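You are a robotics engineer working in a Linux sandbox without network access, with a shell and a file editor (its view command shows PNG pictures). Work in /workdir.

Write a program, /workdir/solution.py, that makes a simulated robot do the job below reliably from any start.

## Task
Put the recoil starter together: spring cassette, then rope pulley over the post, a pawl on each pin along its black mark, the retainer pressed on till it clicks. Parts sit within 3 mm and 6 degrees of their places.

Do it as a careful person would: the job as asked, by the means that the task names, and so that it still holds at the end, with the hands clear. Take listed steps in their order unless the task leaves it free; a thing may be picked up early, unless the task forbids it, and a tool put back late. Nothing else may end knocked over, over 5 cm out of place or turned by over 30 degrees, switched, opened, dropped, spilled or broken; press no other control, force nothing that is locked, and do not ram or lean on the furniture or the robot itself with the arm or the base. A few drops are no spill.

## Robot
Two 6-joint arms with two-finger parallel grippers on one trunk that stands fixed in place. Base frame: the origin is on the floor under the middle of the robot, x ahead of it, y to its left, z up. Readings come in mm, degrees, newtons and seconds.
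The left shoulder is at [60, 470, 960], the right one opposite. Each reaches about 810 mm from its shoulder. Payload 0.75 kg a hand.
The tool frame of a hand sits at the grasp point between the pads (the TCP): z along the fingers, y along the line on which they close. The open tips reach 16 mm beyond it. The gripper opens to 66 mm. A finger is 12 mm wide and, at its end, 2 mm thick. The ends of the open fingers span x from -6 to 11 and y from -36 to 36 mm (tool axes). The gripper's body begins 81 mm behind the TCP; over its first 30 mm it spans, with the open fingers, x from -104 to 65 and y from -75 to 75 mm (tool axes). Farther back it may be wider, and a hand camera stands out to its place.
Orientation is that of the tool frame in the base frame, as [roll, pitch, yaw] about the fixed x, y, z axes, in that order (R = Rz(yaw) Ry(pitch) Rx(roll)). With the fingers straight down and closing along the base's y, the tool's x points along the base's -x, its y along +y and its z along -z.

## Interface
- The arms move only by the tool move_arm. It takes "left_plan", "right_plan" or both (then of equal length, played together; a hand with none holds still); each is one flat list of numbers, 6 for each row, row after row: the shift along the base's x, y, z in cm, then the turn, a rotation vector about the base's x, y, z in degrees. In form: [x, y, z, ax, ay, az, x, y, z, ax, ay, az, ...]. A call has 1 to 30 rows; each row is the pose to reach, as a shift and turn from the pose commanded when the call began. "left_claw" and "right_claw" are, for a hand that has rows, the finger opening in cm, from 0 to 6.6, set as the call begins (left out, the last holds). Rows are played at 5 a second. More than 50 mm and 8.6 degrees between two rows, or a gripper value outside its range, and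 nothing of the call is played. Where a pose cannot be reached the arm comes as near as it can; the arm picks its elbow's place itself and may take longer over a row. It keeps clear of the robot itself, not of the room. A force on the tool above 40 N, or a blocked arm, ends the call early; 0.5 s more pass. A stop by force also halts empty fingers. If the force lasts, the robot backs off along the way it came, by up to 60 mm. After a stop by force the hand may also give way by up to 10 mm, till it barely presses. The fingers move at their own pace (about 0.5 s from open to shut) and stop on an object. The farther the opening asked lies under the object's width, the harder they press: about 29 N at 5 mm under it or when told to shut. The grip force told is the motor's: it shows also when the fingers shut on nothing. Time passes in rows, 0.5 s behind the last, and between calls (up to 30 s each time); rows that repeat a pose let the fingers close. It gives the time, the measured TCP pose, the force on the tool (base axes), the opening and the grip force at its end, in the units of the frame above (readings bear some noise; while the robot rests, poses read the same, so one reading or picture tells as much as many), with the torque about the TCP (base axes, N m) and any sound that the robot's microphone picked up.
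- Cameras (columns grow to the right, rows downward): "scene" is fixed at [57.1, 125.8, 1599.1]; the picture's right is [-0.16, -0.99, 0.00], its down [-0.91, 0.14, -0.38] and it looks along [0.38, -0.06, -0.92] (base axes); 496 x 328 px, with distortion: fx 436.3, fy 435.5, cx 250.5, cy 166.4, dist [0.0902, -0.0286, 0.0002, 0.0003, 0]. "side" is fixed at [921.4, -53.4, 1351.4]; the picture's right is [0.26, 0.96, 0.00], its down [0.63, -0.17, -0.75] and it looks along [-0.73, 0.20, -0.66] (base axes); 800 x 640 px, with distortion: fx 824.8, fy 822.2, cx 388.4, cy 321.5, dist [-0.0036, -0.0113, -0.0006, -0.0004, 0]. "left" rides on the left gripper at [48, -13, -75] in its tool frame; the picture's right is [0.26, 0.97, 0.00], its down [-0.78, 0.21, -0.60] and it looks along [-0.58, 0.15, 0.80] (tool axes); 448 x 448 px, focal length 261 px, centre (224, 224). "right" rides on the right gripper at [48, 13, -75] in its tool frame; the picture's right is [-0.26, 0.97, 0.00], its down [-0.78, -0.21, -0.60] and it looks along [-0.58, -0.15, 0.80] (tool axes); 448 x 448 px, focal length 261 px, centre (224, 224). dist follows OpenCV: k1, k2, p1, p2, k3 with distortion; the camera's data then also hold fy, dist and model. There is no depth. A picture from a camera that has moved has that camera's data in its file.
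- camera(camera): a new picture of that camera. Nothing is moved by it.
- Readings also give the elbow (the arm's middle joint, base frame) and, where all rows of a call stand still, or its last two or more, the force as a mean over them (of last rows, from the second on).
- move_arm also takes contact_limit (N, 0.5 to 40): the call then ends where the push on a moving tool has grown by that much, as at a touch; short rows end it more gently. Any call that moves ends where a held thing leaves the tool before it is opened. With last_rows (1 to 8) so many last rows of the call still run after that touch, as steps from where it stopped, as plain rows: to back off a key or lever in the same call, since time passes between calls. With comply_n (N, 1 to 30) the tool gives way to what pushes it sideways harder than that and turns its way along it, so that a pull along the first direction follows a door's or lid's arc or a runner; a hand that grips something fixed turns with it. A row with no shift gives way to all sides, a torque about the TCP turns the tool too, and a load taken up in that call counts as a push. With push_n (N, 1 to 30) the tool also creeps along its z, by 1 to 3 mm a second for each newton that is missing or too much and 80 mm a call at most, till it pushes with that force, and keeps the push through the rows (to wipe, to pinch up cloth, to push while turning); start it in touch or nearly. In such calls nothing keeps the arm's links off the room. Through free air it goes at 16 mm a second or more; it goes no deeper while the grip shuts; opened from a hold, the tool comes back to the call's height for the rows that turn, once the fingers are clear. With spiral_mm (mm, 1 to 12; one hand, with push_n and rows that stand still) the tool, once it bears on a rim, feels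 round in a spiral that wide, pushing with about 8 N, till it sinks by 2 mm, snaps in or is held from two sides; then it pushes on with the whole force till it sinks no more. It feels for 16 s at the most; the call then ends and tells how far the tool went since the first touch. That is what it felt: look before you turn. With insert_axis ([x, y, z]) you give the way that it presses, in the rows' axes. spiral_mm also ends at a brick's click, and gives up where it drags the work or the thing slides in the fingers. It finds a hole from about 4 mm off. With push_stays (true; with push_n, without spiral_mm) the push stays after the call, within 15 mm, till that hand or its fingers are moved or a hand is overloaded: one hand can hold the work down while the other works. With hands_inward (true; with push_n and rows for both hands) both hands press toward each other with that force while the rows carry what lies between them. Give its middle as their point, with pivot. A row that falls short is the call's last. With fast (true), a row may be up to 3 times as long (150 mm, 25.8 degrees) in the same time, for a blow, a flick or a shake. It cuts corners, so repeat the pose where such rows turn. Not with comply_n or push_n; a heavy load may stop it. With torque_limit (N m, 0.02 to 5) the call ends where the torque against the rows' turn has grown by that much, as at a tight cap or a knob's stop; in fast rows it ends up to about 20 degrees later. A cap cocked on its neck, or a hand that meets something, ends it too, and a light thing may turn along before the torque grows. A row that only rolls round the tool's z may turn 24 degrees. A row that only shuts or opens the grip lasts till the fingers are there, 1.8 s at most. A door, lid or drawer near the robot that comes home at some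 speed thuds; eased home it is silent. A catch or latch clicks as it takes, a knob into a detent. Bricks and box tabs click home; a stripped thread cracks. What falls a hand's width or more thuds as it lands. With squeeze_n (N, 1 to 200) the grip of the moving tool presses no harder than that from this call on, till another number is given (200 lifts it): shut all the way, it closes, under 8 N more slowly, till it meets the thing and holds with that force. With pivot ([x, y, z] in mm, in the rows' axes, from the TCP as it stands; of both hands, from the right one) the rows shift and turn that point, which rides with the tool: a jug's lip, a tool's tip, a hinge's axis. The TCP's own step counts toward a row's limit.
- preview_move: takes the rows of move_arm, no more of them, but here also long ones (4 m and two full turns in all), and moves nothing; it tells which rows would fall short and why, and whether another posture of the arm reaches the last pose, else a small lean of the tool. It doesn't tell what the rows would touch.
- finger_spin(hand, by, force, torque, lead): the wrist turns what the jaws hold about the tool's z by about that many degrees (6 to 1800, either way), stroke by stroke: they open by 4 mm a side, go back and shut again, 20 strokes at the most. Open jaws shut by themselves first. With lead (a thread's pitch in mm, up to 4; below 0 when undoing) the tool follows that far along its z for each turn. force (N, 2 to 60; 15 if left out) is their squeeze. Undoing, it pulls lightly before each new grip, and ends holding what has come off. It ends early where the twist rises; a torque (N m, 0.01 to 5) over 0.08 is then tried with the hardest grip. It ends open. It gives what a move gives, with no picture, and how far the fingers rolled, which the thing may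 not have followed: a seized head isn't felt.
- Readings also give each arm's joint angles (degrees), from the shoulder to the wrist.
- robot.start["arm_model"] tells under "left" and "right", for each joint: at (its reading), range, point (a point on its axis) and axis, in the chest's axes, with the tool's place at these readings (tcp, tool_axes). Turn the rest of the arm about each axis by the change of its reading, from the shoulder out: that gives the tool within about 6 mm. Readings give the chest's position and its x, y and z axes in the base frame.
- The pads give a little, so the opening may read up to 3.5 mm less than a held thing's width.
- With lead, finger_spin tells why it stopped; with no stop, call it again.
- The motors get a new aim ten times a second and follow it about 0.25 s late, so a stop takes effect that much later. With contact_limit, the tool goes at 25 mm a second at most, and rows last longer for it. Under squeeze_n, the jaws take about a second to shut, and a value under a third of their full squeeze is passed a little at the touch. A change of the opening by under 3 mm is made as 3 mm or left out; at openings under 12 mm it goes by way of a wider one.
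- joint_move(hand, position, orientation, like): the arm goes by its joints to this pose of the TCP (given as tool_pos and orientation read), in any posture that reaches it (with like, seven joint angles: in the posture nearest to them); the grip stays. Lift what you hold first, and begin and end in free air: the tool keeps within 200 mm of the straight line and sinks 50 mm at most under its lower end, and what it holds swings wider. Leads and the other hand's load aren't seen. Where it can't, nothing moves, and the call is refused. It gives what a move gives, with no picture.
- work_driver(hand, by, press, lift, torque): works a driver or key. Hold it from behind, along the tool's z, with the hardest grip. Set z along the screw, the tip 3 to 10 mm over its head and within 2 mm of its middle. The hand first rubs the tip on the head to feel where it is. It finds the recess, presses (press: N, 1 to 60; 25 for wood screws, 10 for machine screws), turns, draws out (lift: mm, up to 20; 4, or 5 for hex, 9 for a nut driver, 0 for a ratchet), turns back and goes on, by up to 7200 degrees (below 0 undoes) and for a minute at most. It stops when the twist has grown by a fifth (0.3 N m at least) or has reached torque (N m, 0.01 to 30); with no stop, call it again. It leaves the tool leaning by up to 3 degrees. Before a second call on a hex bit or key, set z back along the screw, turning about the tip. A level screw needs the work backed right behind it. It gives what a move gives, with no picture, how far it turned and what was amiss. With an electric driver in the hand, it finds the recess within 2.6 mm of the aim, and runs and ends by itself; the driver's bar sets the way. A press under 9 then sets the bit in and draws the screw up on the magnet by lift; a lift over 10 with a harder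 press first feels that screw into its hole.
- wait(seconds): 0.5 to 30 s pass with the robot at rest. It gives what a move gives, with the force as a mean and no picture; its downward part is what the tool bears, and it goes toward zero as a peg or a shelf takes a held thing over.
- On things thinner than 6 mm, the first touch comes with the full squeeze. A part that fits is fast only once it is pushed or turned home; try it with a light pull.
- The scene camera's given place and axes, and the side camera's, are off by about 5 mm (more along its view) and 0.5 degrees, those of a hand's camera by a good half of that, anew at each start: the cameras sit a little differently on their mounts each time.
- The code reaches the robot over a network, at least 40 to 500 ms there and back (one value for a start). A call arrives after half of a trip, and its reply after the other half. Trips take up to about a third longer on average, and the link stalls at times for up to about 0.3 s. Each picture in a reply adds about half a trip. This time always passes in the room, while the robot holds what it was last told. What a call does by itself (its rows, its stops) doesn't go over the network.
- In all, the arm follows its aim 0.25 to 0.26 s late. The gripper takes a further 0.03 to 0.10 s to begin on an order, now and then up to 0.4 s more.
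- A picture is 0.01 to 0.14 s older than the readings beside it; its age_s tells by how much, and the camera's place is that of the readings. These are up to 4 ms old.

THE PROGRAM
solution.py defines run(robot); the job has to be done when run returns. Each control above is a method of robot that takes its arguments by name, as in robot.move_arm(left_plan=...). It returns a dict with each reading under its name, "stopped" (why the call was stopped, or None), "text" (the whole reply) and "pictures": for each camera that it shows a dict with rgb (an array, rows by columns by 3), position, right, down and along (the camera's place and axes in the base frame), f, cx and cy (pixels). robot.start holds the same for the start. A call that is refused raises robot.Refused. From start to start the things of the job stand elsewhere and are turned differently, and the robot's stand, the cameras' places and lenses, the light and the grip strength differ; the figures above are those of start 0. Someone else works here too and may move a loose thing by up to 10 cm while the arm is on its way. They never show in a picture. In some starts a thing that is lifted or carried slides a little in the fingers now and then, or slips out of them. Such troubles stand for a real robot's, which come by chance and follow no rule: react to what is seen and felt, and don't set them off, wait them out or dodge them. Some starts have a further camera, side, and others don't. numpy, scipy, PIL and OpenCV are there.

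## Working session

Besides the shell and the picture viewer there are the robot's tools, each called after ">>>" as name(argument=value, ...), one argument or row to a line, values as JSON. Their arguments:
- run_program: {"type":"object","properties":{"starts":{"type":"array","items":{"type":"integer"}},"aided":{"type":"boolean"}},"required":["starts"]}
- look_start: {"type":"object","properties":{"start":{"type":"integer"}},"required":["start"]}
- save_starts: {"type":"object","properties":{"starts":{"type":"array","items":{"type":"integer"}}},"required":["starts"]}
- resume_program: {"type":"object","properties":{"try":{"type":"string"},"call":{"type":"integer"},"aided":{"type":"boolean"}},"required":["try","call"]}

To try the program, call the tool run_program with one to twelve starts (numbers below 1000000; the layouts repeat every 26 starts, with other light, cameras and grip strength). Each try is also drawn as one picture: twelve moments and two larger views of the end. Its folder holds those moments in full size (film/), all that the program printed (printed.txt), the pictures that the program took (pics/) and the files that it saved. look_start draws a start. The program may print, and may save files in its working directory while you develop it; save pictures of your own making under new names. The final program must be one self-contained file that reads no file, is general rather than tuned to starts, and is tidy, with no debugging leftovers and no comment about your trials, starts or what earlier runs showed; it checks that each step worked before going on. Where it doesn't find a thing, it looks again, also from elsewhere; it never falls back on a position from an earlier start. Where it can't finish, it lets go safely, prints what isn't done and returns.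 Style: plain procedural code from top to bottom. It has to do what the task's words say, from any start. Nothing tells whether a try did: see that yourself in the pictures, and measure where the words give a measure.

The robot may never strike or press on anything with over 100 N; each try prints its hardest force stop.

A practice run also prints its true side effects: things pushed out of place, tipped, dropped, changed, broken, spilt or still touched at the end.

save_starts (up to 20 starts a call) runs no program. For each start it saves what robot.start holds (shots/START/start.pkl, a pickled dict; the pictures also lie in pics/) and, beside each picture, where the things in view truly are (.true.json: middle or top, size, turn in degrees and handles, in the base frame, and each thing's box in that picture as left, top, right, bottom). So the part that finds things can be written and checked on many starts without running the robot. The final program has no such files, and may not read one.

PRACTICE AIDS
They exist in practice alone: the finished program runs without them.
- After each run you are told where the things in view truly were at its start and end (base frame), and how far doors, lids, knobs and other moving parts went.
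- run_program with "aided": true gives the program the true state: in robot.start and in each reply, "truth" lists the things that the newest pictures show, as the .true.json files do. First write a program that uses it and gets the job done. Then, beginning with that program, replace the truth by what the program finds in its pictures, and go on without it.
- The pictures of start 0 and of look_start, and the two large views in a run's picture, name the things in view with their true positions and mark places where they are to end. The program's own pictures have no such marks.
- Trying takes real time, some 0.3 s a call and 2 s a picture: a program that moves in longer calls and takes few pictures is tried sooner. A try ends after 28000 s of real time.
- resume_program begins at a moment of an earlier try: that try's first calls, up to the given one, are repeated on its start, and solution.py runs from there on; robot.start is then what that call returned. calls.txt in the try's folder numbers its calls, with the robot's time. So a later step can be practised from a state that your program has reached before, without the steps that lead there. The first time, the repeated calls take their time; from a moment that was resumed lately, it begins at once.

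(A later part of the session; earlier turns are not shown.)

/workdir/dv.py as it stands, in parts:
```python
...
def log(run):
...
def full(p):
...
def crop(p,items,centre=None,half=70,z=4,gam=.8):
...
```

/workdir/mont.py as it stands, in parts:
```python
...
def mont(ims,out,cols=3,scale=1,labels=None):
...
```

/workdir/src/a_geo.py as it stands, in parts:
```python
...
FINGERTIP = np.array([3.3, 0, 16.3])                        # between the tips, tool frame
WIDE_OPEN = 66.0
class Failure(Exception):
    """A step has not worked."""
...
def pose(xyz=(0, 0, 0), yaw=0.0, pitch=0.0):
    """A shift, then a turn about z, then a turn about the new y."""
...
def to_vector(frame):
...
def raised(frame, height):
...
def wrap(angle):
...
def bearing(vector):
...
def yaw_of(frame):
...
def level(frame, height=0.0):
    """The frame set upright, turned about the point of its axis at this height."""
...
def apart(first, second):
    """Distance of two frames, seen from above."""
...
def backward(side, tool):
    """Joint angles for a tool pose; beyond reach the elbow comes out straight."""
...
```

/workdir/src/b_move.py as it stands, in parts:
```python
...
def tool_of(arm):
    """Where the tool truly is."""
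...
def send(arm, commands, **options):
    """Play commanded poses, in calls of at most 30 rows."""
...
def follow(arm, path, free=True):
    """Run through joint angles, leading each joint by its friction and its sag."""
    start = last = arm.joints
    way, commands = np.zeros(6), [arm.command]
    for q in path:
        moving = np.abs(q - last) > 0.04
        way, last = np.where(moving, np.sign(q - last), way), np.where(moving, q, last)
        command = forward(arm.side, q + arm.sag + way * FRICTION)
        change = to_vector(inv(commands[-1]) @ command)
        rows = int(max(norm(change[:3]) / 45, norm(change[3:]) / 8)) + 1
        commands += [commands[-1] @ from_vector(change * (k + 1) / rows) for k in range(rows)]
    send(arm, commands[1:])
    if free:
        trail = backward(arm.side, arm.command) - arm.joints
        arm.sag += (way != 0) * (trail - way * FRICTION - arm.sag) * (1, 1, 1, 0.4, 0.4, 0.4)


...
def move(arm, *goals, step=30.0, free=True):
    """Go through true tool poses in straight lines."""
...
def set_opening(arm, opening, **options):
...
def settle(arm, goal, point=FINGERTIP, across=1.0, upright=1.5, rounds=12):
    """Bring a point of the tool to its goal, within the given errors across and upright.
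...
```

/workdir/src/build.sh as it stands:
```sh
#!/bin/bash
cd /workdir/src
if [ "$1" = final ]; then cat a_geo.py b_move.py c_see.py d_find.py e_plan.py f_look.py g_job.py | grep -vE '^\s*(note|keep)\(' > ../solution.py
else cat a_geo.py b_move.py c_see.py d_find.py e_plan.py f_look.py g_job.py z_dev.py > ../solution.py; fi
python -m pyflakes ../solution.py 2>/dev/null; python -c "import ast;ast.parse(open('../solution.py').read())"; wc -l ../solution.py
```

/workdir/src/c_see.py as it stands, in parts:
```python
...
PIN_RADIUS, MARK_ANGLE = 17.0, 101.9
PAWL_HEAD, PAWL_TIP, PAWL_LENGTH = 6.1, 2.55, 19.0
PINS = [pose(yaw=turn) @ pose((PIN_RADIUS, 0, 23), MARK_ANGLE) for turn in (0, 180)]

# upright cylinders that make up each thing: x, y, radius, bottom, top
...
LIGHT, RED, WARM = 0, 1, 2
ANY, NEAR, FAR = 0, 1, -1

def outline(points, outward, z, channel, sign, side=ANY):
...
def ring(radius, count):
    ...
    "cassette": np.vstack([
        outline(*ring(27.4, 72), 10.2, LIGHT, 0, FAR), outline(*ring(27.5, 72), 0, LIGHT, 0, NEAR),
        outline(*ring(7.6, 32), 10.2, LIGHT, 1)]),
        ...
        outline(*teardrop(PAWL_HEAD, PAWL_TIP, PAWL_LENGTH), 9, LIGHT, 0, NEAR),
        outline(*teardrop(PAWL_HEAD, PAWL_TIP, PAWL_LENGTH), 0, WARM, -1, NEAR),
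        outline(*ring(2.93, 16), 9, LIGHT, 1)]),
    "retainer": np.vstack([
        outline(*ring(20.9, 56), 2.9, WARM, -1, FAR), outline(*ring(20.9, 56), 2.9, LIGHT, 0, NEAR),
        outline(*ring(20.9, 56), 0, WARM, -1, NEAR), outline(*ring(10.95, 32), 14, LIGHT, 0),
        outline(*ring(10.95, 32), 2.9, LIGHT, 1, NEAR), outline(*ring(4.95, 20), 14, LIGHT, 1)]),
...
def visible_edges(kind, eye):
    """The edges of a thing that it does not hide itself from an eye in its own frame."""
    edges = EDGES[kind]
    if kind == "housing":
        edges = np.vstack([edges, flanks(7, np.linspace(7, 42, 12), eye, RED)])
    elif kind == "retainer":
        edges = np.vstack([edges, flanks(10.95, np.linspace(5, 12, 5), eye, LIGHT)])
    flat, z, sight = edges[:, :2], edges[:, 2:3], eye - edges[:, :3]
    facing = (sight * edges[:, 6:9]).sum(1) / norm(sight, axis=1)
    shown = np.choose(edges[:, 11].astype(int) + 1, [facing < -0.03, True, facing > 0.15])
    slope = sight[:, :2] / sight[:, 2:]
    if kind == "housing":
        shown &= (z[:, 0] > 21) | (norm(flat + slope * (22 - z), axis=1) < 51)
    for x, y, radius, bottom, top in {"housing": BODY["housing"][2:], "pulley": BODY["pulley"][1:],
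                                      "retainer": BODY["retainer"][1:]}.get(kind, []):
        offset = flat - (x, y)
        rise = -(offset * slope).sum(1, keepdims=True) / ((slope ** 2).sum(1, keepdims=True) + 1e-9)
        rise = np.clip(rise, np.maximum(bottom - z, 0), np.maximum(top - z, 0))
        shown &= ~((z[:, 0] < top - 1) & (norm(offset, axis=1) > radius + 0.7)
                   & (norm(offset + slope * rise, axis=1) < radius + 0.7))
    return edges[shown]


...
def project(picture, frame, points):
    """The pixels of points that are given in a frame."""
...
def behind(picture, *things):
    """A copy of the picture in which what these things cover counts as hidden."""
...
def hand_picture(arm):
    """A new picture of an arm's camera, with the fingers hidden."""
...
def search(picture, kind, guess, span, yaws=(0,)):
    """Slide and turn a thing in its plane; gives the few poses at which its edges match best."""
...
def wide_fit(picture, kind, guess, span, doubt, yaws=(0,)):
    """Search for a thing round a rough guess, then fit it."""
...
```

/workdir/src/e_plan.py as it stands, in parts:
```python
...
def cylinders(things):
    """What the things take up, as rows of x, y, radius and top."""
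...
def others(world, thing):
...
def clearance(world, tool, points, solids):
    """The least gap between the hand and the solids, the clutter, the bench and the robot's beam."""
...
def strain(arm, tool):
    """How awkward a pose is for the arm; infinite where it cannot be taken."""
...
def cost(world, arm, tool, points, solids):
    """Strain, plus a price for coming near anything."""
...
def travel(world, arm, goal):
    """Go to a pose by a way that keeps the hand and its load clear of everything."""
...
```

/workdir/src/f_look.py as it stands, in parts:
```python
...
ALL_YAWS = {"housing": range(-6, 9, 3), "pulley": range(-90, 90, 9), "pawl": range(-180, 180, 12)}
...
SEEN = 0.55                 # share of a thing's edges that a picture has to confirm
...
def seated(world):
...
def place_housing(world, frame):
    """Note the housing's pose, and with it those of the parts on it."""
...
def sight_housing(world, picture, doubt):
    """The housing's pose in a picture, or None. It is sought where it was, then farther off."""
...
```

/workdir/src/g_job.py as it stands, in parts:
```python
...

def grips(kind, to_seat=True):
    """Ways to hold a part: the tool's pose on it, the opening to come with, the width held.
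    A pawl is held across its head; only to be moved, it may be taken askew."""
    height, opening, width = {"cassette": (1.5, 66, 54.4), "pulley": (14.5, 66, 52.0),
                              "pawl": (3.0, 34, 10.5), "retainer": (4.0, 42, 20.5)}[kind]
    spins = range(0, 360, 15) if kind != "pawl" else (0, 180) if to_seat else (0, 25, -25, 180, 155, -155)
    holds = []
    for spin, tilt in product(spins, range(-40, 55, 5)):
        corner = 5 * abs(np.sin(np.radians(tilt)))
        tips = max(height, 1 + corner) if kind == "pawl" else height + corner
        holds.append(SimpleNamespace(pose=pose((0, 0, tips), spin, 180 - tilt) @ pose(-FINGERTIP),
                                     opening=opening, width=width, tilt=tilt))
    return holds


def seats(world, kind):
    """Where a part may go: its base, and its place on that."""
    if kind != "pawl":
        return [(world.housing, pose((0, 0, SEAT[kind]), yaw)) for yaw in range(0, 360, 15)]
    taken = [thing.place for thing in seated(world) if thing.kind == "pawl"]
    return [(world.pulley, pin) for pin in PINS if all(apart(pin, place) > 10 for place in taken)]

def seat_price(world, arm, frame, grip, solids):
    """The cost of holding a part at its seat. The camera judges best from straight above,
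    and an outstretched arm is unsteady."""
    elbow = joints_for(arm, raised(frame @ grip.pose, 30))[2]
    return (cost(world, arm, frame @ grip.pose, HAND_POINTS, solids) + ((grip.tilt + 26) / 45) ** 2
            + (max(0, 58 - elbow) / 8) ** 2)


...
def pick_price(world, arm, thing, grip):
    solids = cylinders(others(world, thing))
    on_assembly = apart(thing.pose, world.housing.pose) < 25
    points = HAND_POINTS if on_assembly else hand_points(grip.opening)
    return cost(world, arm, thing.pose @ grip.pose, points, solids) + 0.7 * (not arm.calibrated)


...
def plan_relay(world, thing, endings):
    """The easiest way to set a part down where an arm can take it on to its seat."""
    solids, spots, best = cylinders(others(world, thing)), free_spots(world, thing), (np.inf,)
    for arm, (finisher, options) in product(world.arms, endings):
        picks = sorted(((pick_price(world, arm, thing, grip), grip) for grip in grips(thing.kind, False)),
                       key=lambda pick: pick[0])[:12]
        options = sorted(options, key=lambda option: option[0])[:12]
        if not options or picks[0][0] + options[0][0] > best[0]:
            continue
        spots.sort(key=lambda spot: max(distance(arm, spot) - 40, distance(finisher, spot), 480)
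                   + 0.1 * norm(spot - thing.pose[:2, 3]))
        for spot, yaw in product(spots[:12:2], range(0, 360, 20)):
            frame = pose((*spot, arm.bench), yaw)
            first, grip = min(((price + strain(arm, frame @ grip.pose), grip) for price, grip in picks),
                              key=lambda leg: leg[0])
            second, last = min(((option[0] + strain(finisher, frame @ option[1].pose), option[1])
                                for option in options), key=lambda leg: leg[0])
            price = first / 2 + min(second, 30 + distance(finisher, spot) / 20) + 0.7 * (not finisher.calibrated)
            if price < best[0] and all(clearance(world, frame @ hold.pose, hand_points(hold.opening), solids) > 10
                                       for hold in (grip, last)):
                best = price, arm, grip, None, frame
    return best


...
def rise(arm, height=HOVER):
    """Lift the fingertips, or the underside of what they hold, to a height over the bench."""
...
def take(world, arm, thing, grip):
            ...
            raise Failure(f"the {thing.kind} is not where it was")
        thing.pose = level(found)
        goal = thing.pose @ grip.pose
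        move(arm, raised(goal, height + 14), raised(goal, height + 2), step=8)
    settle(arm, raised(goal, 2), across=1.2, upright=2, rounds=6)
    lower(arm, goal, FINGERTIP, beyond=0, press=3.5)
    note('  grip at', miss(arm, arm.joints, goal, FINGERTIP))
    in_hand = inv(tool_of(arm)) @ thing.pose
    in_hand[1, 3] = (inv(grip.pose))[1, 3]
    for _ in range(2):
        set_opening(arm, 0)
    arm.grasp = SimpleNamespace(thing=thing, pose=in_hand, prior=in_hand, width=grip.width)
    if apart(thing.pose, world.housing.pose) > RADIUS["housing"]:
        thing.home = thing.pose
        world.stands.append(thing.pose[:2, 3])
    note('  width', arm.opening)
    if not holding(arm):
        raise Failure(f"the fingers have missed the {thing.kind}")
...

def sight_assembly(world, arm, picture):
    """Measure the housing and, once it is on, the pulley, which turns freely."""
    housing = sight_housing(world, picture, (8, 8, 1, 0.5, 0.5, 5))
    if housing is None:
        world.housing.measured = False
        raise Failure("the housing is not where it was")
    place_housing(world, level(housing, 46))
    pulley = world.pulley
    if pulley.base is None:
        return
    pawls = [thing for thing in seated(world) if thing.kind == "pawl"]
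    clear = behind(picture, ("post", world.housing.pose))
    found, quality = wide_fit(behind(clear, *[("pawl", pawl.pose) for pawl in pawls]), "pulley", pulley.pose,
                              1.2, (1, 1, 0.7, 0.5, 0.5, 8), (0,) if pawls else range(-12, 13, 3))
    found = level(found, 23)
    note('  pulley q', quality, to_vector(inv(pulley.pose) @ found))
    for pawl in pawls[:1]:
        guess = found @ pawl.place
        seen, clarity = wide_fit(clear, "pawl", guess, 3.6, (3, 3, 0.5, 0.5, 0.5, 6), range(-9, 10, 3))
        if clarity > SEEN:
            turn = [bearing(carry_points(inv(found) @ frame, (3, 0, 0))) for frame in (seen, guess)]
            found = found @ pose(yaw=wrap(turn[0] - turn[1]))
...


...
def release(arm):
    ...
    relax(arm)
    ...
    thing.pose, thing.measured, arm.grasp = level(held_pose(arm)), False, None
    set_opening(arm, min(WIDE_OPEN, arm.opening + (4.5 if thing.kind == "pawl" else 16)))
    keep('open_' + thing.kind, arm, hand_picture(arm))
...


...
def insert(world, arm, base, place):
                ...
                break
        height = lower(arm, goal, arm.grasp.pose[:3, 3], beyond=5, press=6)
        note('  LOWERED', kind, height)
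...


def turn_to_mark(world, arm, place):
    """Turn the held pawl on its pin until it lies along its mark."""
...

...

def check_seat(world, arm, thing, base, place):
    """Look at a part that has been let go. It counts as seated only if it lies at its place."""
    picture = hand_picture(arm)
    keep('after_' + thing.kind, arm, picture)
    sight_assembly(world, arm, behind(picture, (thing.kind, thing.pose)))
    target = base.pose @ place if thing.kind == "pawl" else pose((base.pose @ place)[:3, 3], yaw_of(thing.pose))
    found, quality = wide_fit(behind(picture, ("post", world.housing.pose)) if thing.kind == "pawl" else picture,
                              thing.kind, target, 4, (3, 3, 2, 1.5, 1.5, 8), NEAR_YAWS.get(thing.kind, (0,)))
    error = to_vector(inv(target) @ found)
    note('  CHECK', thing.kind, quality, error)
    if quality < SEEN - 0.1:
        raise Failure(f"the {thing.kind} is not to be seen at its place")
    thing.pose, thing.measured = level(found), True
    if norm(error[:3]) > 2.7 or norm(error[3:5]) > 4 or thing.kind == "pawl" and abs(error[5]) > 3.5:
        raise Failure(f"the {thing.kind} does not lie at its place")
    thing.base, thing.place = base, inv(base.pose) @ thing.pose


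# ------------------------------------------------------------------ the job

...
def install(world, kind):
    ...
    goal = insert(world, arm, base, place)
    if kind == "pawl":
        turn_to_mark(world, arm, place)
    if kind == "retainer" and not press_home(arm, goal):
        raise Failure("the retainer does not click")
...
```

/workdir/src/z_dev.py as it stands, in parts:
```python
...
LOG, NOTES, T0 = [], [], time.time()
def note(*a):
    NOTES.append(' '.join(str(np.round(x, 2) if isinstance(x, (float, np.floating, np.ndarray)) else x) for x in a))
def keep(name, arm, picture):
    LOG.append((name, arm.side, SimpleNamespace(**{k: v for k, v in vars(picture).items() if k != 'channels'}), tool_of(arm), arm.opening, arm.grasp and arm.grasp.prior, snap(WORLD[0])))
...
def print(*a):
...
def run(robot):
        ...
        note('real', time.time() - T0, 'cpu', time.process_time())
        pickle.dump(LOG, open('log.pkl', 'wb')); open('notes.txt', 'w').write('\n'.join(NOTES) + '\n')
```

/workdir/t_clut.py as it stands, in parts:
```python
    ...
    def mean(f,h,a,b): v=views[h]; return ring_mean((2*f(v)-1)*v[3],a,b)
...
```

View /workdir/pics/m.png

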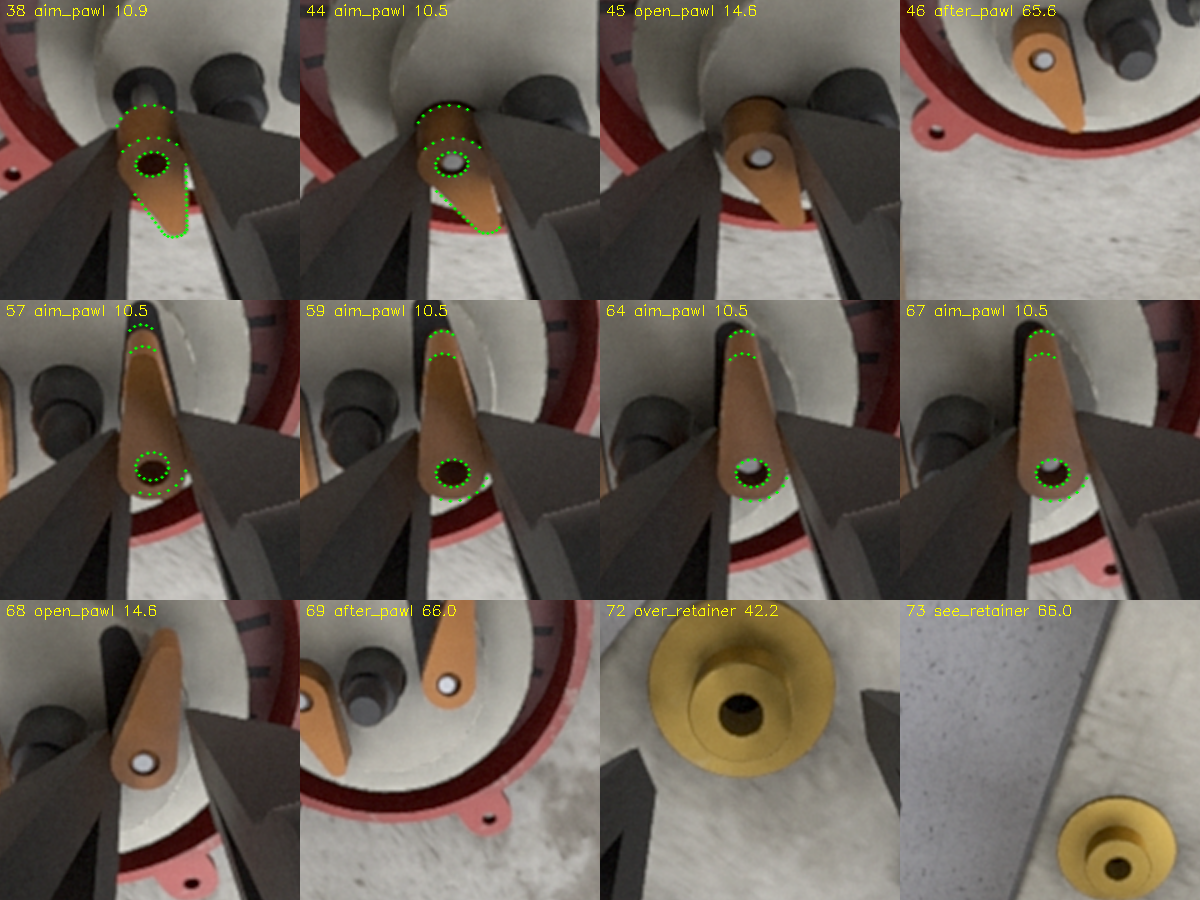

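```bash
cd /workdir && cat > v6.py <<'E'
from dv import *
L=log('018_start3'); ims=[]
for i in (67,69):
    name,side,p,tool,op,prior,w=L[i]; p=full(p); w=pickle.loads(w)
    s.NOTES.clear()
    it=[(t.kind,t.pose) for t in w.things[2:5]]
    ims.append(crop(p,it,centre=project(p,w.pulley.pose,[0,0,23]),half=110,z=3))
    sight_assembly(w,w.arms[1],behind(p,('pawl',w.things[3].pose)) if 0 else p)
    print(s.NOTES, [ (t.kind,t.base is not None) for t in w.things])
    it=[(t.kind,t.pose) for t in w.things[2:5]]
    ims.append(crop(p,it,centre=project(p,w.pulley.pose,[0,0,23]),half=110,z=3))
mont(ims,'pics/m.png',2)
E
python v6.py; grep -vE '^(mount| survey| clutter|view)' runs/018_start1/notes.txt | cut -c1-160 | awk '/INSTALL pawl/{f=1} f' | head -120
```

```text
['  housing q 0.9 [-0.21  0.53  0.02  0.07 -0.03 -0.2 ]', '  pulley q 0.62 [ 0.11 -0.23  0.06  0.    0.    4.61]', '  by pawl 0.84 0.63'] [('housing', False), ('cassette', True), ('pulley', True), ('pawl', False), ('pawl', True), ('retainer', False)]
['  housing q 0.93 [-0.25 -1.48 -0.3  -0.07  0.03  1.1 ]', '  pulley q 0.58 [-0.08  0.18 -0.16  0.    0.    2.43]', '  by pawl 0.94 11.16'] [('housing', False), ('cassette', True), ('pulley', True), ('pawl', False), ('pawl', True), ('retainer', False)]
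INSTALL pawl call 180
  [27 see_pawl t=259.1]
  sight pawl [ 490. -172.] 1.0 [ 495.85 -164.45  698.61] -107.27
PLAN pawl 3.34 right tilt 15 w 10.5 seat [17.  0.] [ 31.27  49.23  82.36  13.71  35.15 -51.26]
  [28 over_pawl t=264.3]
  over 1.0 [ 0.04 -0.39  0.42 -0.05  0.06  0.15] 0.75
  [29 over_pawl t=267.0]
  over 1.0 [ 0.23  0.21 -0.04 -0.34  0.1  -0.16] 0.71
    z 0.0 [-0.14  2.06  0.59] [-8.2, -4.5, 4.0] 33.9
  grip at [ 0.14 -2.06 -0.59 -0.86  0.12 -0.28]
  width 10.8
  [30 held_pawl t=277.2]
  held 1.0 [ 1.02 -0.5   0.78 -0.36  0.7   0.81] loose 1.0 [ 1.21 -0.54  1.04 -0.39  0.72  0.83]
  [31 aim_pawl t=280.4]
  held 0.94 [ 0.81 -0.5   0.43 -0.64  0.07  0.76] loose 0.97 [ 0.95 -0.6   0.75 -1.01  1.36  1.2 ]
  housing q 0.93 [ -3.37 -17.23  -1.95  -0.15  -0.    -0.39]
  pulley q 0.89 [ 0.07  0.36 -0.23  0.    0.   -0.18]
  [32 aim_pawl t=288.3]
  held 0.87 [ 0.63 -0.35  0.3   0.02  0.27  0.75] loose 0.97 [ 0.92 -0.47  0.78 -0.16  1.44  1.13]
  housing q 0.93 [ 0.27  0.29  0.2  -0.   -0.05 -0.03]
  pulley q 0.77 [-0.04  0.12 -0.02  0.    0.    0.15]
  lined [ 0.36 -0.62  0.21  0.31  0.7   0.12]
  [33 aim_pawl t=295.3]
  held 0.9 [ 0.76 -0.38  0.48  0.03  0.68  0.83] loose 0.98 [ 0.83 -0.47  0.71 -0.25  1.53  1.15]
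  housing q 0.93 [ 0.17 -0.22 -0.07 -0.06 -0.07  0.04]
  pulley q 0.86 [ 0.02  0.   -0.    0.    0.   -0.02]
  lined [ 0.17  0.09 -0.74 -0.28  0.1  -0.13]
    z 10.24 [ 1.8   0.66 13.19] [-3.8, -4.5, 0.6] 10.8
    z 7.24 [ 2.3   2.56 14.56] [-5.7, -6.1, 1.9] 10.8
  LOWERED pawl 14.56
  [34 aim_pawl t=298.8]
  held 0.82 [ 0.73 -0.42  0.33 -0.21  0.05  0.84] loose 0.9 [ 0.86 -0.54  0.71 -0.65  1.49  1.24]
  housing q 0.91 [ 0.01  0.07  0.14 -0.07  0.02 -0.02]
  pulley q 0.83 [ 0.02 -0.03  0.02  0.    0.   -0.01]
  [35 aim_pawl t=306.3]
  held 0.98 [ 0.79 -0.4   0.54  0.03  1.04  1.03] loose 0.95 [ 0.76 -0.45  0.66 -0.16  1.7   1.25]
  housing q 0.93 [-0.02 -0.11  0.08 -0.09  0.04  0.01]
  pulley q 0.87 [ 0.02  0.   -0.07  0.    0.   -0.01]
  lined [-0.01  0.43  0.27 -0.75  0.57 -0.07]
    z 9.23 [ 0.43  1.35 11.4 ] [-1.4, -0.4, 2.7] 10.8
    z 6.23 [-0.62  0.39  7.74] [-2.1, -2.7, 5.1] 10.8
    z 3.23 [-0.84 -0.35  3.97] [-7.8, -10.3, 2.2] 10.8
    z 0.23 [1.03 1.64 3.8 ] [1.2, 2.3, 3.3] 10.8
    z -2.77 [0.25 1.81 1.06] [-4.1, -5.7, 4.5] 10.8
    z -5.77 [0.83 2.35 0.72] [-3.5, -2.8, 7.2] 10.8
  LOWERED pawl 0.72
  [36 aim_pawl t=314.5]
  held 0.89 [ 0.9  -0.36  0.53  0.12  0.86  0.64] loose 0.9 [ 0.8  -0.38  0.54  0.03  1.4   0.78]
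  housing q 0.93 [-0.53  1.35 -0.1  -0.01 -0.09 -0.4 ]
  pulley q 0.77 [ 0.97  0.5   0.08  0.    0.   -1.29]
  yaw error -1.51
  [37 aim_pawl t=316.3]
  held 0.9 [ 0.86 -0.37  0.49  0.13  0.8   0.69] loose 0.92 [ 0.87 -0.4   0.61  0.1   1.31  0.84]
  housing q 0.89 [-0.35  0.24  0.05 -0.06 -0.09 -0.27]
  pulley q 0.77 [ 0.03  0.05 -0.14  0.    0.   -0.31]
  yaw error -0.93
  [38 open_pawl t=319.2]
  [39 after_pawl t=322.7]
  housing q 0.92 [ 0.48 -0.47 -0.24  0.03 -0.    1.57]
  pulley q 0.86 [-0.02  0.17  0.14  0.    0.    1.21]
  CHECK pawl 0.97 [-0.49 -0.23 -0.92  0.49 -0.12 14.06]
PRINT pawl: the pawl does not lie at its place
INSTALL pawl call 248
PLAN pawl 2.14 right tilt 15 w 10.5 seat [17.  0.] [ 47.36  59.05  53.55   7.21  51.93 -34.38]
  [40 over_pawl t=327.7]
  over 0.99 [-0.08 -0.1  -0.12  0.2  -0.01  0.07] -0.12
  [41 over_pawl t=329.6]
  over 0.97 [0.26 0.29 0.08 0.3  0.08 0.05] -0.04
    z -0.2 [-0.04  0.02  0.57] [-2.2, -2.8, 6.0] 33.9
  grip at [ 0.04 -0.02 -0.57 -0.1   0.18 -0.02]
  width 10.1
  [42 held_pawl t=338.6]
  held 0.3 [ 0.69  0.34 -0.16  0.03 -0.11 -0.41] loose 0.83 [  7.21  -0.23   0.61   0.36   0.27 -10.71]
  [43 aim_pawl t=340.1]
  held 1.0 [ 0.12  0.01  0.06  0.03 -0.08 -0.39] loose 1.0 [ 0.23  0.05  0.18  0.31 -0.2  -0.56]
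  housing q 0.93 [10.5  -9.18 -0.11  0.07  0.11  3.61]
  pulley q 0.91 [ -1.07   0.5    0.06   0.     0.   -12.2 ]
  [44 aim_pawl t=356.0]
  held 1.0 [ 0.06 -0.01  0.06 -0.03  0.18 -0.6 ] loose 1.0 [ 0.07 -0.05  0.09 -0.27  0.25 -0.59]
  housing q 0.89 [ 0.36  0.21  0.2  -0.03 -0.1  -0.07]
  pulley q 0.79 [ 0.01  0.23 -0.03  0.    0.    0.05]
  lined [ 0.17  0.02 -0.4  -0.74  0.7   0.25]
    z 9.9 [ 0.19 -0.83  9.81] [0.9, 0.4, 3.0] 10.1
    z 6.9 [-0.5  -1.71  8.4 ] [-9.8, -10.4, 3.9] 10.1
    z 3.9 [ 0.03 -1.13  8.26] [-8.8, -10.1, 5.9] 10.1
    z 0.9 [-0.55  1.    3.42] [-0.7, -1.6, 2.6] 10.1
    z -2.1 [-1.1   0.38  1.39] [-8.6, -7.8, 4.9] 10.1
    z -5.1 [-0.76  0.95  1.04] [-7.0, -7.0, 6.8] 10.1
  LOWERED pawl 1.04
  [45 aim_pawl t=364.1]
  held 0.86 [ 0.09  0.04 -0.    0.1  -0.02 -0.81] loose 0.68 [-0.5  -0.25 -0.91 -1.92 -2.33 -4.72]
  housing q 0.88 [ 0.43  0.04  0.14 -0.09 -0.08  0.1 ]
  pulley q 0.83 [ 1.1  -0.34 -0.08  0.    0.    2.39]
  yaw error 2.68
  [46 aim_pawl t=366.5]
  held 0.91 [ 0.13  0.04  0.02  0.11 -0.08 -0.83] loose 0.82 [-0.89 -0.05 -1.11 -0.38 -0.11 -4.5 ]
  housing q 0.91 [ 0.43 -0.2  -0.07 -0.1  -0.08  0.16]
  pulley q 0.8 [-0.06  0.19 -0.03  0.    0.    3.26]
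  yaw error 3.62
  [47 aim_pawl t=369.5]
  held 0.91 [ 0.12  0.02 -0.    0.09 -0.11 -0.92] loose 0.77 [-5.16  0.32 -5.36  3.    3.31 -4.26]
  housing q 0.87 [-0.02 -0.38  0.2  -0.07 -0.13  0.12]
  pulley q 0.78 [-0.02 -0.13 -0.02  0.    0.    2.75]
  yaw error 3.1
  [48 aim_pawl t=372.1]
  held 0.86 [ 0.12  0.03  0.01  0.01 -0.04 -1.03] loose 0.62 [ 1.44 -3.53  2.34  0.51  0.59  9.82]
  housing q 0.9 [ 0.3  -0.14 -0.06 -0.04 -0.16 -0.08]
  pulley q 0.79 [ 0.04 -0.27  0.05  0.    0.    7.35]
  yaw error 7.88
  [49 open_pawl t=379.5]
  [50 after_pawl t=382.9]
  housing q 0.9 [ 0.25 -0.12 -0.06  0.   -0.04  2.83]
  pulley q 0.85 [-0.09  0.44  0.06  0.    0.   16.42]
  CHECK pawl 1.0 [-0.51 -0.12 -1.05 -0.03  0.08 -4.72]
PRINT pawl: the pawl does not lie at its place
INSTALL pawl call 302
PLAN pawl 1.6 right tilt 10 w 10.5 seat [17.  0.] [ 47.33  57.53  55.83   5.07  56.11 -41.05]
  [51 over_pawl t=387.2]
  over 1.0 [ 0.08 -0.02 -0.23 -0.02  0.07 -0.06] -0.23
  [52 over_pawl t=389.1]
```

View /workdir/pics/m.png

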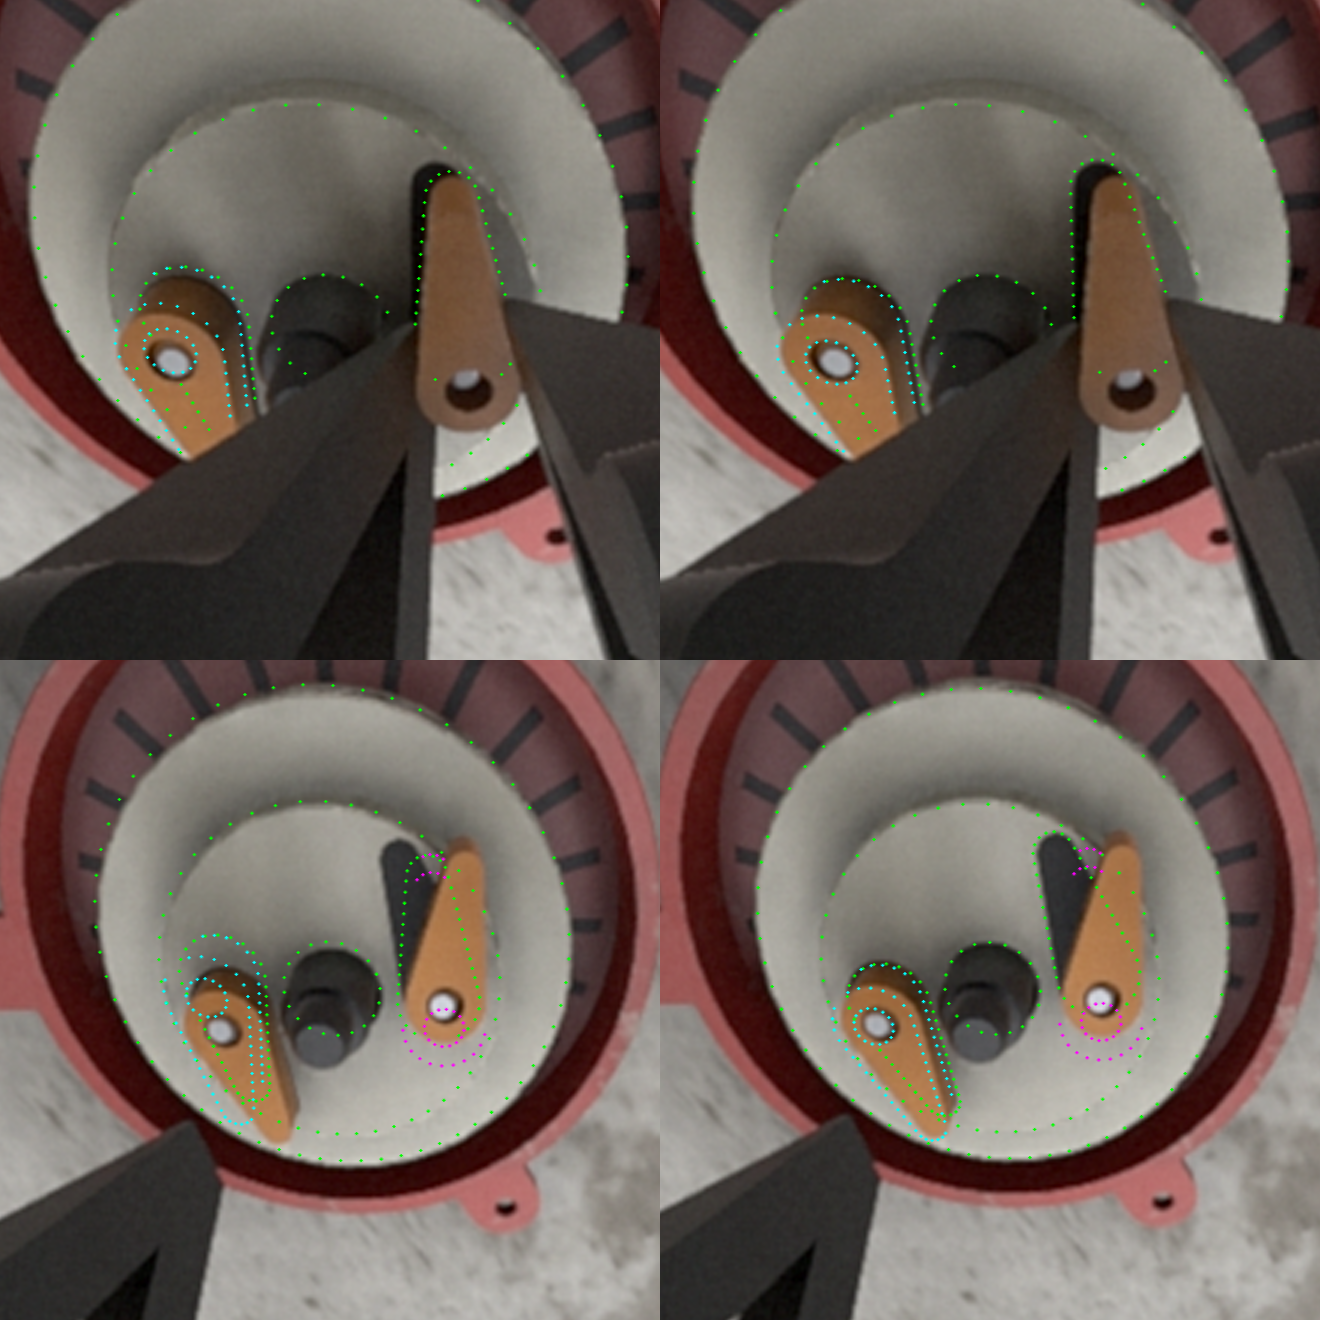

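```bash
cd /workdir && cat > ed.py <<'E'
def sub(f,a,b):
    f='src/'+f; s=open(f).read(); assert s.count(a)==1,(f,a,s.count(a)); open(f,'w').write(s.replace(a,b))
def func(f,name,new):
    import re
    f='src/'+f; s=open(f).read()
    m=re.search(r'^def '+name+r'\(.*?(?=^\S|\Z)',s[:],re.S|re.M)
    a=m.start(); rest=s[a+4:]
    n=re.search(r'\n\n\n|\n*\Z',rest)
    b=a+4+n.start()
    s=s[:a]+new.strip('\n')+s[b:] if new.strip() else s[:a]+s[b+3:]
    open(f,'w').write(s)
E
python - <<'E'
from ed import *
c='c_see.py'
sub(c,'ANY, NEAR, FAR = 0, 1, -1','ANY, NEAR, FAR, FOOT = range(4)')
sub(c,'''np.choose(edges[:, 11].astype(int) + 1, [facing < -0.03, True, facing > 0.15])''','''np.choose(edges[:, 11].astype(int), [True, facing > 0.15, facing < 0, facing >= 0])''')
sub(c,'''outline(*ring(27.5, 72), 0, LIGHT, 0, NEAR)''','''outline(*ring(27.5, 72), 0, LIGHT, 0, FOOT)''')
sub(c,'''0, WARM, -1, NEAR),
        outline(*ring(2.93''','''0, WARM, -1, FOOT),
        outline(*ring(2.93''')
sub(c,'''outline(*ring(20.9, 56), 0, WARM, -1, NEAR)''','''outline(*ring(20.9, 56), 0, WARM, -1, FOOT)''')
sub(c,'''PAWL_HEAD, PAWL_TIP, PAWL_LENGTH = 6.1, 2.55, 19.0
''','''PAWL_HEAD, PAWL_TIP, PAWL_LENGTH = 6.1, 2.55, 19.0
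PAWL_TAPER = np.degrees(np.arcsin((PAWL_HEAD - PAWL_TIP) / PAWL_LENGTH))
''')
g='g_job.py'
func(g,'grips','''
def grips(kind, to_seat=True):
    """Ways to hold a part: the tool's pose on it before and after the fingers shut, the opening
    to come with and the width held. A pawl is held across its head with one flank flat on a pad.
    To be seated, that is its inner flank, or the finger would not fit in beside the post."""
    height, opening, width = {"cassette": (1.5, 66, 54.4), "pulley": (14.5, 66, 52.0),
                              "pawl": (3.5, 42, 10.5), "retainer": (6.0, 46, 20.5)}[kind]
    turns = [(spin, 0) for spin in range(0, 360, 15)]
    if kind == "pawl":
        turns = [(spin + side * PAWL_TAPER, side * skew) for spin in (0, 180)
                 for side, skew in ([(-1, 0)] if to_seat else product((-1, 1), (0, 22, 44)))]
    holds = []
    for (spin, skew), tilt in product(turns, range(-40, 55, 5)):
        corner = 5 * abs(np.sin(np.radians(tilt)))
        tips = max(height, 1 + corner) if kind == "pawl" else height + corner
        shut = pose((0, 0, tips), spin, 180 - tilt) @ pose(-FINGERTIP)
        holds.append(SimpleNamespace(pose=pose(yaw=skew) @ shut, shut=shut, opening=opening, width=width,
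                                     tilt=tilt, skew=skew))
    return holds
''')
sub(g,'''    return cost(world, arm, thing.pose @ grip.pose, points, solids) + 0.7 * (not arm.calibrated)''','''    return (cost(world, arm, thing.pose @ grip.pose, points, solids) + (grip.skew / 15) ** 2
            + 0.7 * (not arm.calibrated))''')
sub(g,'''price + strain(arm, frame @ grip.pose), grip)''','''price + strain(arm, frame @ grip.shut), grip)''')
sub(g,'''clearance(world, frame @ hold.pose, hand_points''','''clearance(world, frame @ hold.shut, hand_points''')
sub(g,'''    in_hand[1, 3] = (inv(grip.pose))[1, 3]
''','''    in_hand[1, 3] = inv(grip.shut)[1, 3]
    if thing.kind == "pawl":
        in_hand[:3, :3] = inv(grip.shut)[:3, :3]
''')
func(g,'sight_assembly','''
def sight_pawl(picture, pin, span, yaws):
    """The pawl that sits on a pin, or None."""
    found, quality = wide_fit(picture, "pawl", pin, span, (2, 2, 1, 0.7, 0.7, 8), yaws)
    note('  pawl on pin', quality, to_vector(inv(pin) @ found))
    return level(found, 9) if quality > SEEN + 0.1 else None


def sight_assembly(world, picture):
    """Measure the housing and what is on it. The pulley turns freely, and so do the pawls."""
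    housing = sight_housing(world, picture, (8, 8, 1, 0.5, 0.5, 5))
    if housing is None:
        world.housing.measured = False
        raise Failure("the housing is not where it was")
    place_housing(world, level(housing, 46))
    pulley, pawls = world.pulley, [thing for thing in seated(world) if thing.kind == "pawl"]
    if pulley.base is None:
        return
    clear, seen = behind(picture, ("post", world.housing.pose)), []
    for pawl in pawls:
        found = sight_pawl(clear, pawl.pose, 4.8, range(-30, 31, 6))
        if found is not None:
            seen.append((pawl, found))
            pawl.pose = found
    found, quality = wide_fit(behind(clear, *[("pawl", pawl.pose) for pawl in pawls]), "pulley", pulley.pose,
                              1.2, (1, 1, 0.7, 0.5, 0.5, 8), (0,) if pawls else range(-24, 25, 3))
    note('  pulley q', quality, to_vector(inv(pulley.pose) @ found))
    found = level(found, 23) if quality > SEEN else pulley.pose
    if seen:
        turns = [wrap(bearing((inv(found) @ frame)[:, 3]) - bearing(pin_of(pawl)[:, 3])) for pawl, frame in seen]
        note('  by pawl', np.array(turns))
        found = found @ pose(yaw=np.mean(turns))
    pulley.place = inv(world.housing.pose) @ found
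    for pawl, frame in seen:
        pawl.place = inv(found) @ frame
    place_housing(world, world.housing.pose)
''')
sub(g,'''def seat_price(''','''def pin_of(pawl):
    return min(PINS, key=lambda pin: apart(pin, pawl.place))


def off_mark(pawl):
    return yaw_of(inv(pin_of(pawl)) @ pawl.place)


def seat_price(''')
s=open('src/'+g).read().replace('sight_assembly(world, arm, ','sight_assembly(world, '); open('src/'+g,'w').write(s)
func(g,'turn_to_mark','''
def turn_to_mark(world, arm, pawl):
    """Swing a pawl round its pin: the fingers close in loosely on its tip, over the mark's."""
    solids = cylinders(others(world, pawl))
    for _ in range(6):
        if abs(off_mark(pawl)) < 2.5:
            return
        note('  OFF MARK', off_mark(pawl))
        swing = pose(yaw=off_mark(pawl) - np.clip(off_mark(pawl), -30, 30))
        holds = [(pin_of(pawl) @ swing @ pose((PAWL_LENGTH + 2, 0, 0), PAWL_TAPER), grip) for grip in grips("pawl")]
        place, grip = min(holds, key=lambda hold: seat_price(world, arm, world.pulley.pose @ hold[0], hold[1], solids))
        set_opening(arm, 36)
        travel(world, arm, raised(world.pulley.pose @ place @ grip.pose, 26))
        for height, across in ((12, 1.2), (1, 0.8), (1, 0.4)):
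            picture = hand_picture(arm)
            keep('pinch_pawl', arm, picture)
            sight_assembly(world, picture)
            goal = raised(world.pulley.pose @ place @ grip.pose, height)
            move(arm, goal, step=4)
            settle(arm, goal, across=across, upright=1.3)
        note('  pinch at', to_vector(inv(goal) @ tool_of(arm)))
        for opening in (14, 7, 24):
            set_opening(arm, opening)
            keep('pinched_pawl', arm, hand_picture(arm))
        rise(arm)
        set_opening(arm, WIDE_OPEN)
        picture = hand_picture(arm)
        keep('after_pawl', arm, picture)
        sight_assembly(world, picture)
    raise Failure("a pawl does not come to lie along its mark")
''')
func(g,'check_seat','''
def check_seat(world, arm, thing, base, place):
    """Look at a part that has been let go. It counts as seated only if it lies at its place."""
    picture = hand_picture(arm)
    keep('after_' + thing.kind, arm, picture)
    sight_assembly(world, behind(picture, (thing.kind, thing.pose)))
    target = pose((base.pose @ place)[:3, 3], yaw_of(thing.pose))
    if thing.kind == "pawl":
        picture = behind(picture, ("post", world.housing.pose))
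    found, quality = wide_fit(picture, thing.kind, target, 4, (3, 3, 2, 1.5, 1.5, 8), ALL_YAWS.get(thing.kind, (0,)))
    error = to_vector(inv(target) @ found)
    note('  CHECK', thing.kind, quality, error)
    if quality < SEEN - 0.1:
        raise Failure(f"the {thing.kind} is not to be seen at its place")
    thing.pose, thing.measured = level(found), True
    if norm(error[:3]) > 2.7 or norm(error[3:5]) > 4:
        raise Failure(f"the {thing.kind} does not lie at its place")
    thing.base, thing.place = base, inv(base.pose) @ thing.pose
''')
sub(g,'''    if kind == "pawl":
        turn_to_mark(world, arm, place)
''','')
sub(g,'''    check_seat(world, arm, thing, base, place)


''','''    check_seat(world, arm, thing, base, place)
    if kind == "pawl":
        for pawl in seated(world)[2:]:
            note('  MARK', off_mark(pawl))
            turn_to_mark(world, arm, pawl)


''')
sub(g,'(4.5 if thing.kind == "pawl" else 16)','(4 if thing.kind == "pawl" else 16)')
sub(g,'''beyond=5, press=6)''','''beyond=0.5 if kind == "pawl" else 4, press=7)''')
sub('b_move.py','''    send(arm, commands[1:])
''','''    send(arm, commands[1:])
    note.moves.append((arm.side, start, path, way, backward(arm.side, arm.command), arm.joints, free))
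''')
sub('z_dev.py','''def keep(''','''note.moves = []
def keep(''')
sub('z_dev.py','''pickle.dump(LOG, open('log.pkl', 'wb'));''','''pickle.dump(LOG, open('log.pkl', 'wb')); pickle.dump(note.moves, open('moves.pkl', 'wb'));''')
E
sed -i "s/(note|keep)\\\\(/(note|keep)[(.]/" src/build.sh; cat src/build.sh | grep grep; src/build.sh; ls runs/018_start1/*.pkl; echo 018_start1/w_pawl_180.pkl > resume.txt
```

```text
if [ "$1" = final ]; then cat a_geo.py b_move.py c_see.py d_find.py e_plan.py f_look.py g_job.py | grep -vE '^\s*(note|keep)[(.]' > ../solution.py
1526 ../solution.py
runs/018_start1/log.pkl
runs/018_start1/w_cassette_0.pkl
runs/018_start1/w_pawl_180.pkl
runs/018_start1/w_pawl_248.pkl
runs/018_start1/w_pawl_302.pkl
runs/018_start1/w_pulley_84.pkl
```

>>> resume_program(
  try="018_start1",
  call=180,
)

```text
start 1: the program ran to its end; ended at 477 s after 197 calls; force stops 0; side effects: none; picture: runs/019_start1/film.png
truly, at the start (base frame, mm): starter housing middle [491.0, -20.0, 729.0], turned -82.0 degrees; spring cassette middle [531.0, 141.0, 707.0], turned 132.0 degrees; rope pulley middle [427.0, 139.0, 718.0], turned 180.0 degrees; starter pawl middle [506.0, -179.0, 706.0], turned 163.0 degrees; starter pawl middle [326.0, -109.0, 706.0], turned -139.0 degrees; retainer middle [427.0, -149.0, 709.0], turned 8.0 degrees; fuel bottle cap middle [700.0, 150.0, 886.0], turned -90.0 degrees; fuel bottle middle [700.0, 150.0, 797.0], turned -90.0 degrees; hose clips carton middle [665.0, -155.0, 737.0], turned -76.0 degrees; funnel middle [720.0, 10.0, 752.0], turned -90.0 degrees
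truly, at the end (base frame, mm): starter housing middle [503.0, -11.0, 729.0], turned -82.0 degrees; spring cassette middle [493.0, -12.0, 711.0], turned 112.0 degrees; rope pulley middle [493.0, -13.0, 732.0], turned -39.0 degrees; starter pawl middle [476.0, -10.0, 743.0], turned 151.0 degrees; starter pawl middle [509.0, -17.0, 743.0], turned -24.0 degrees; retainer middle [493.0, -13.0, 756.0], turned 17.0 degrees
truly, parts that move: parts scale tare button slides from 0 (shut) to 2 (open) mm: -0 at the start, -0 to -0 on the way, -0 at the end
The starter is assembled.
```

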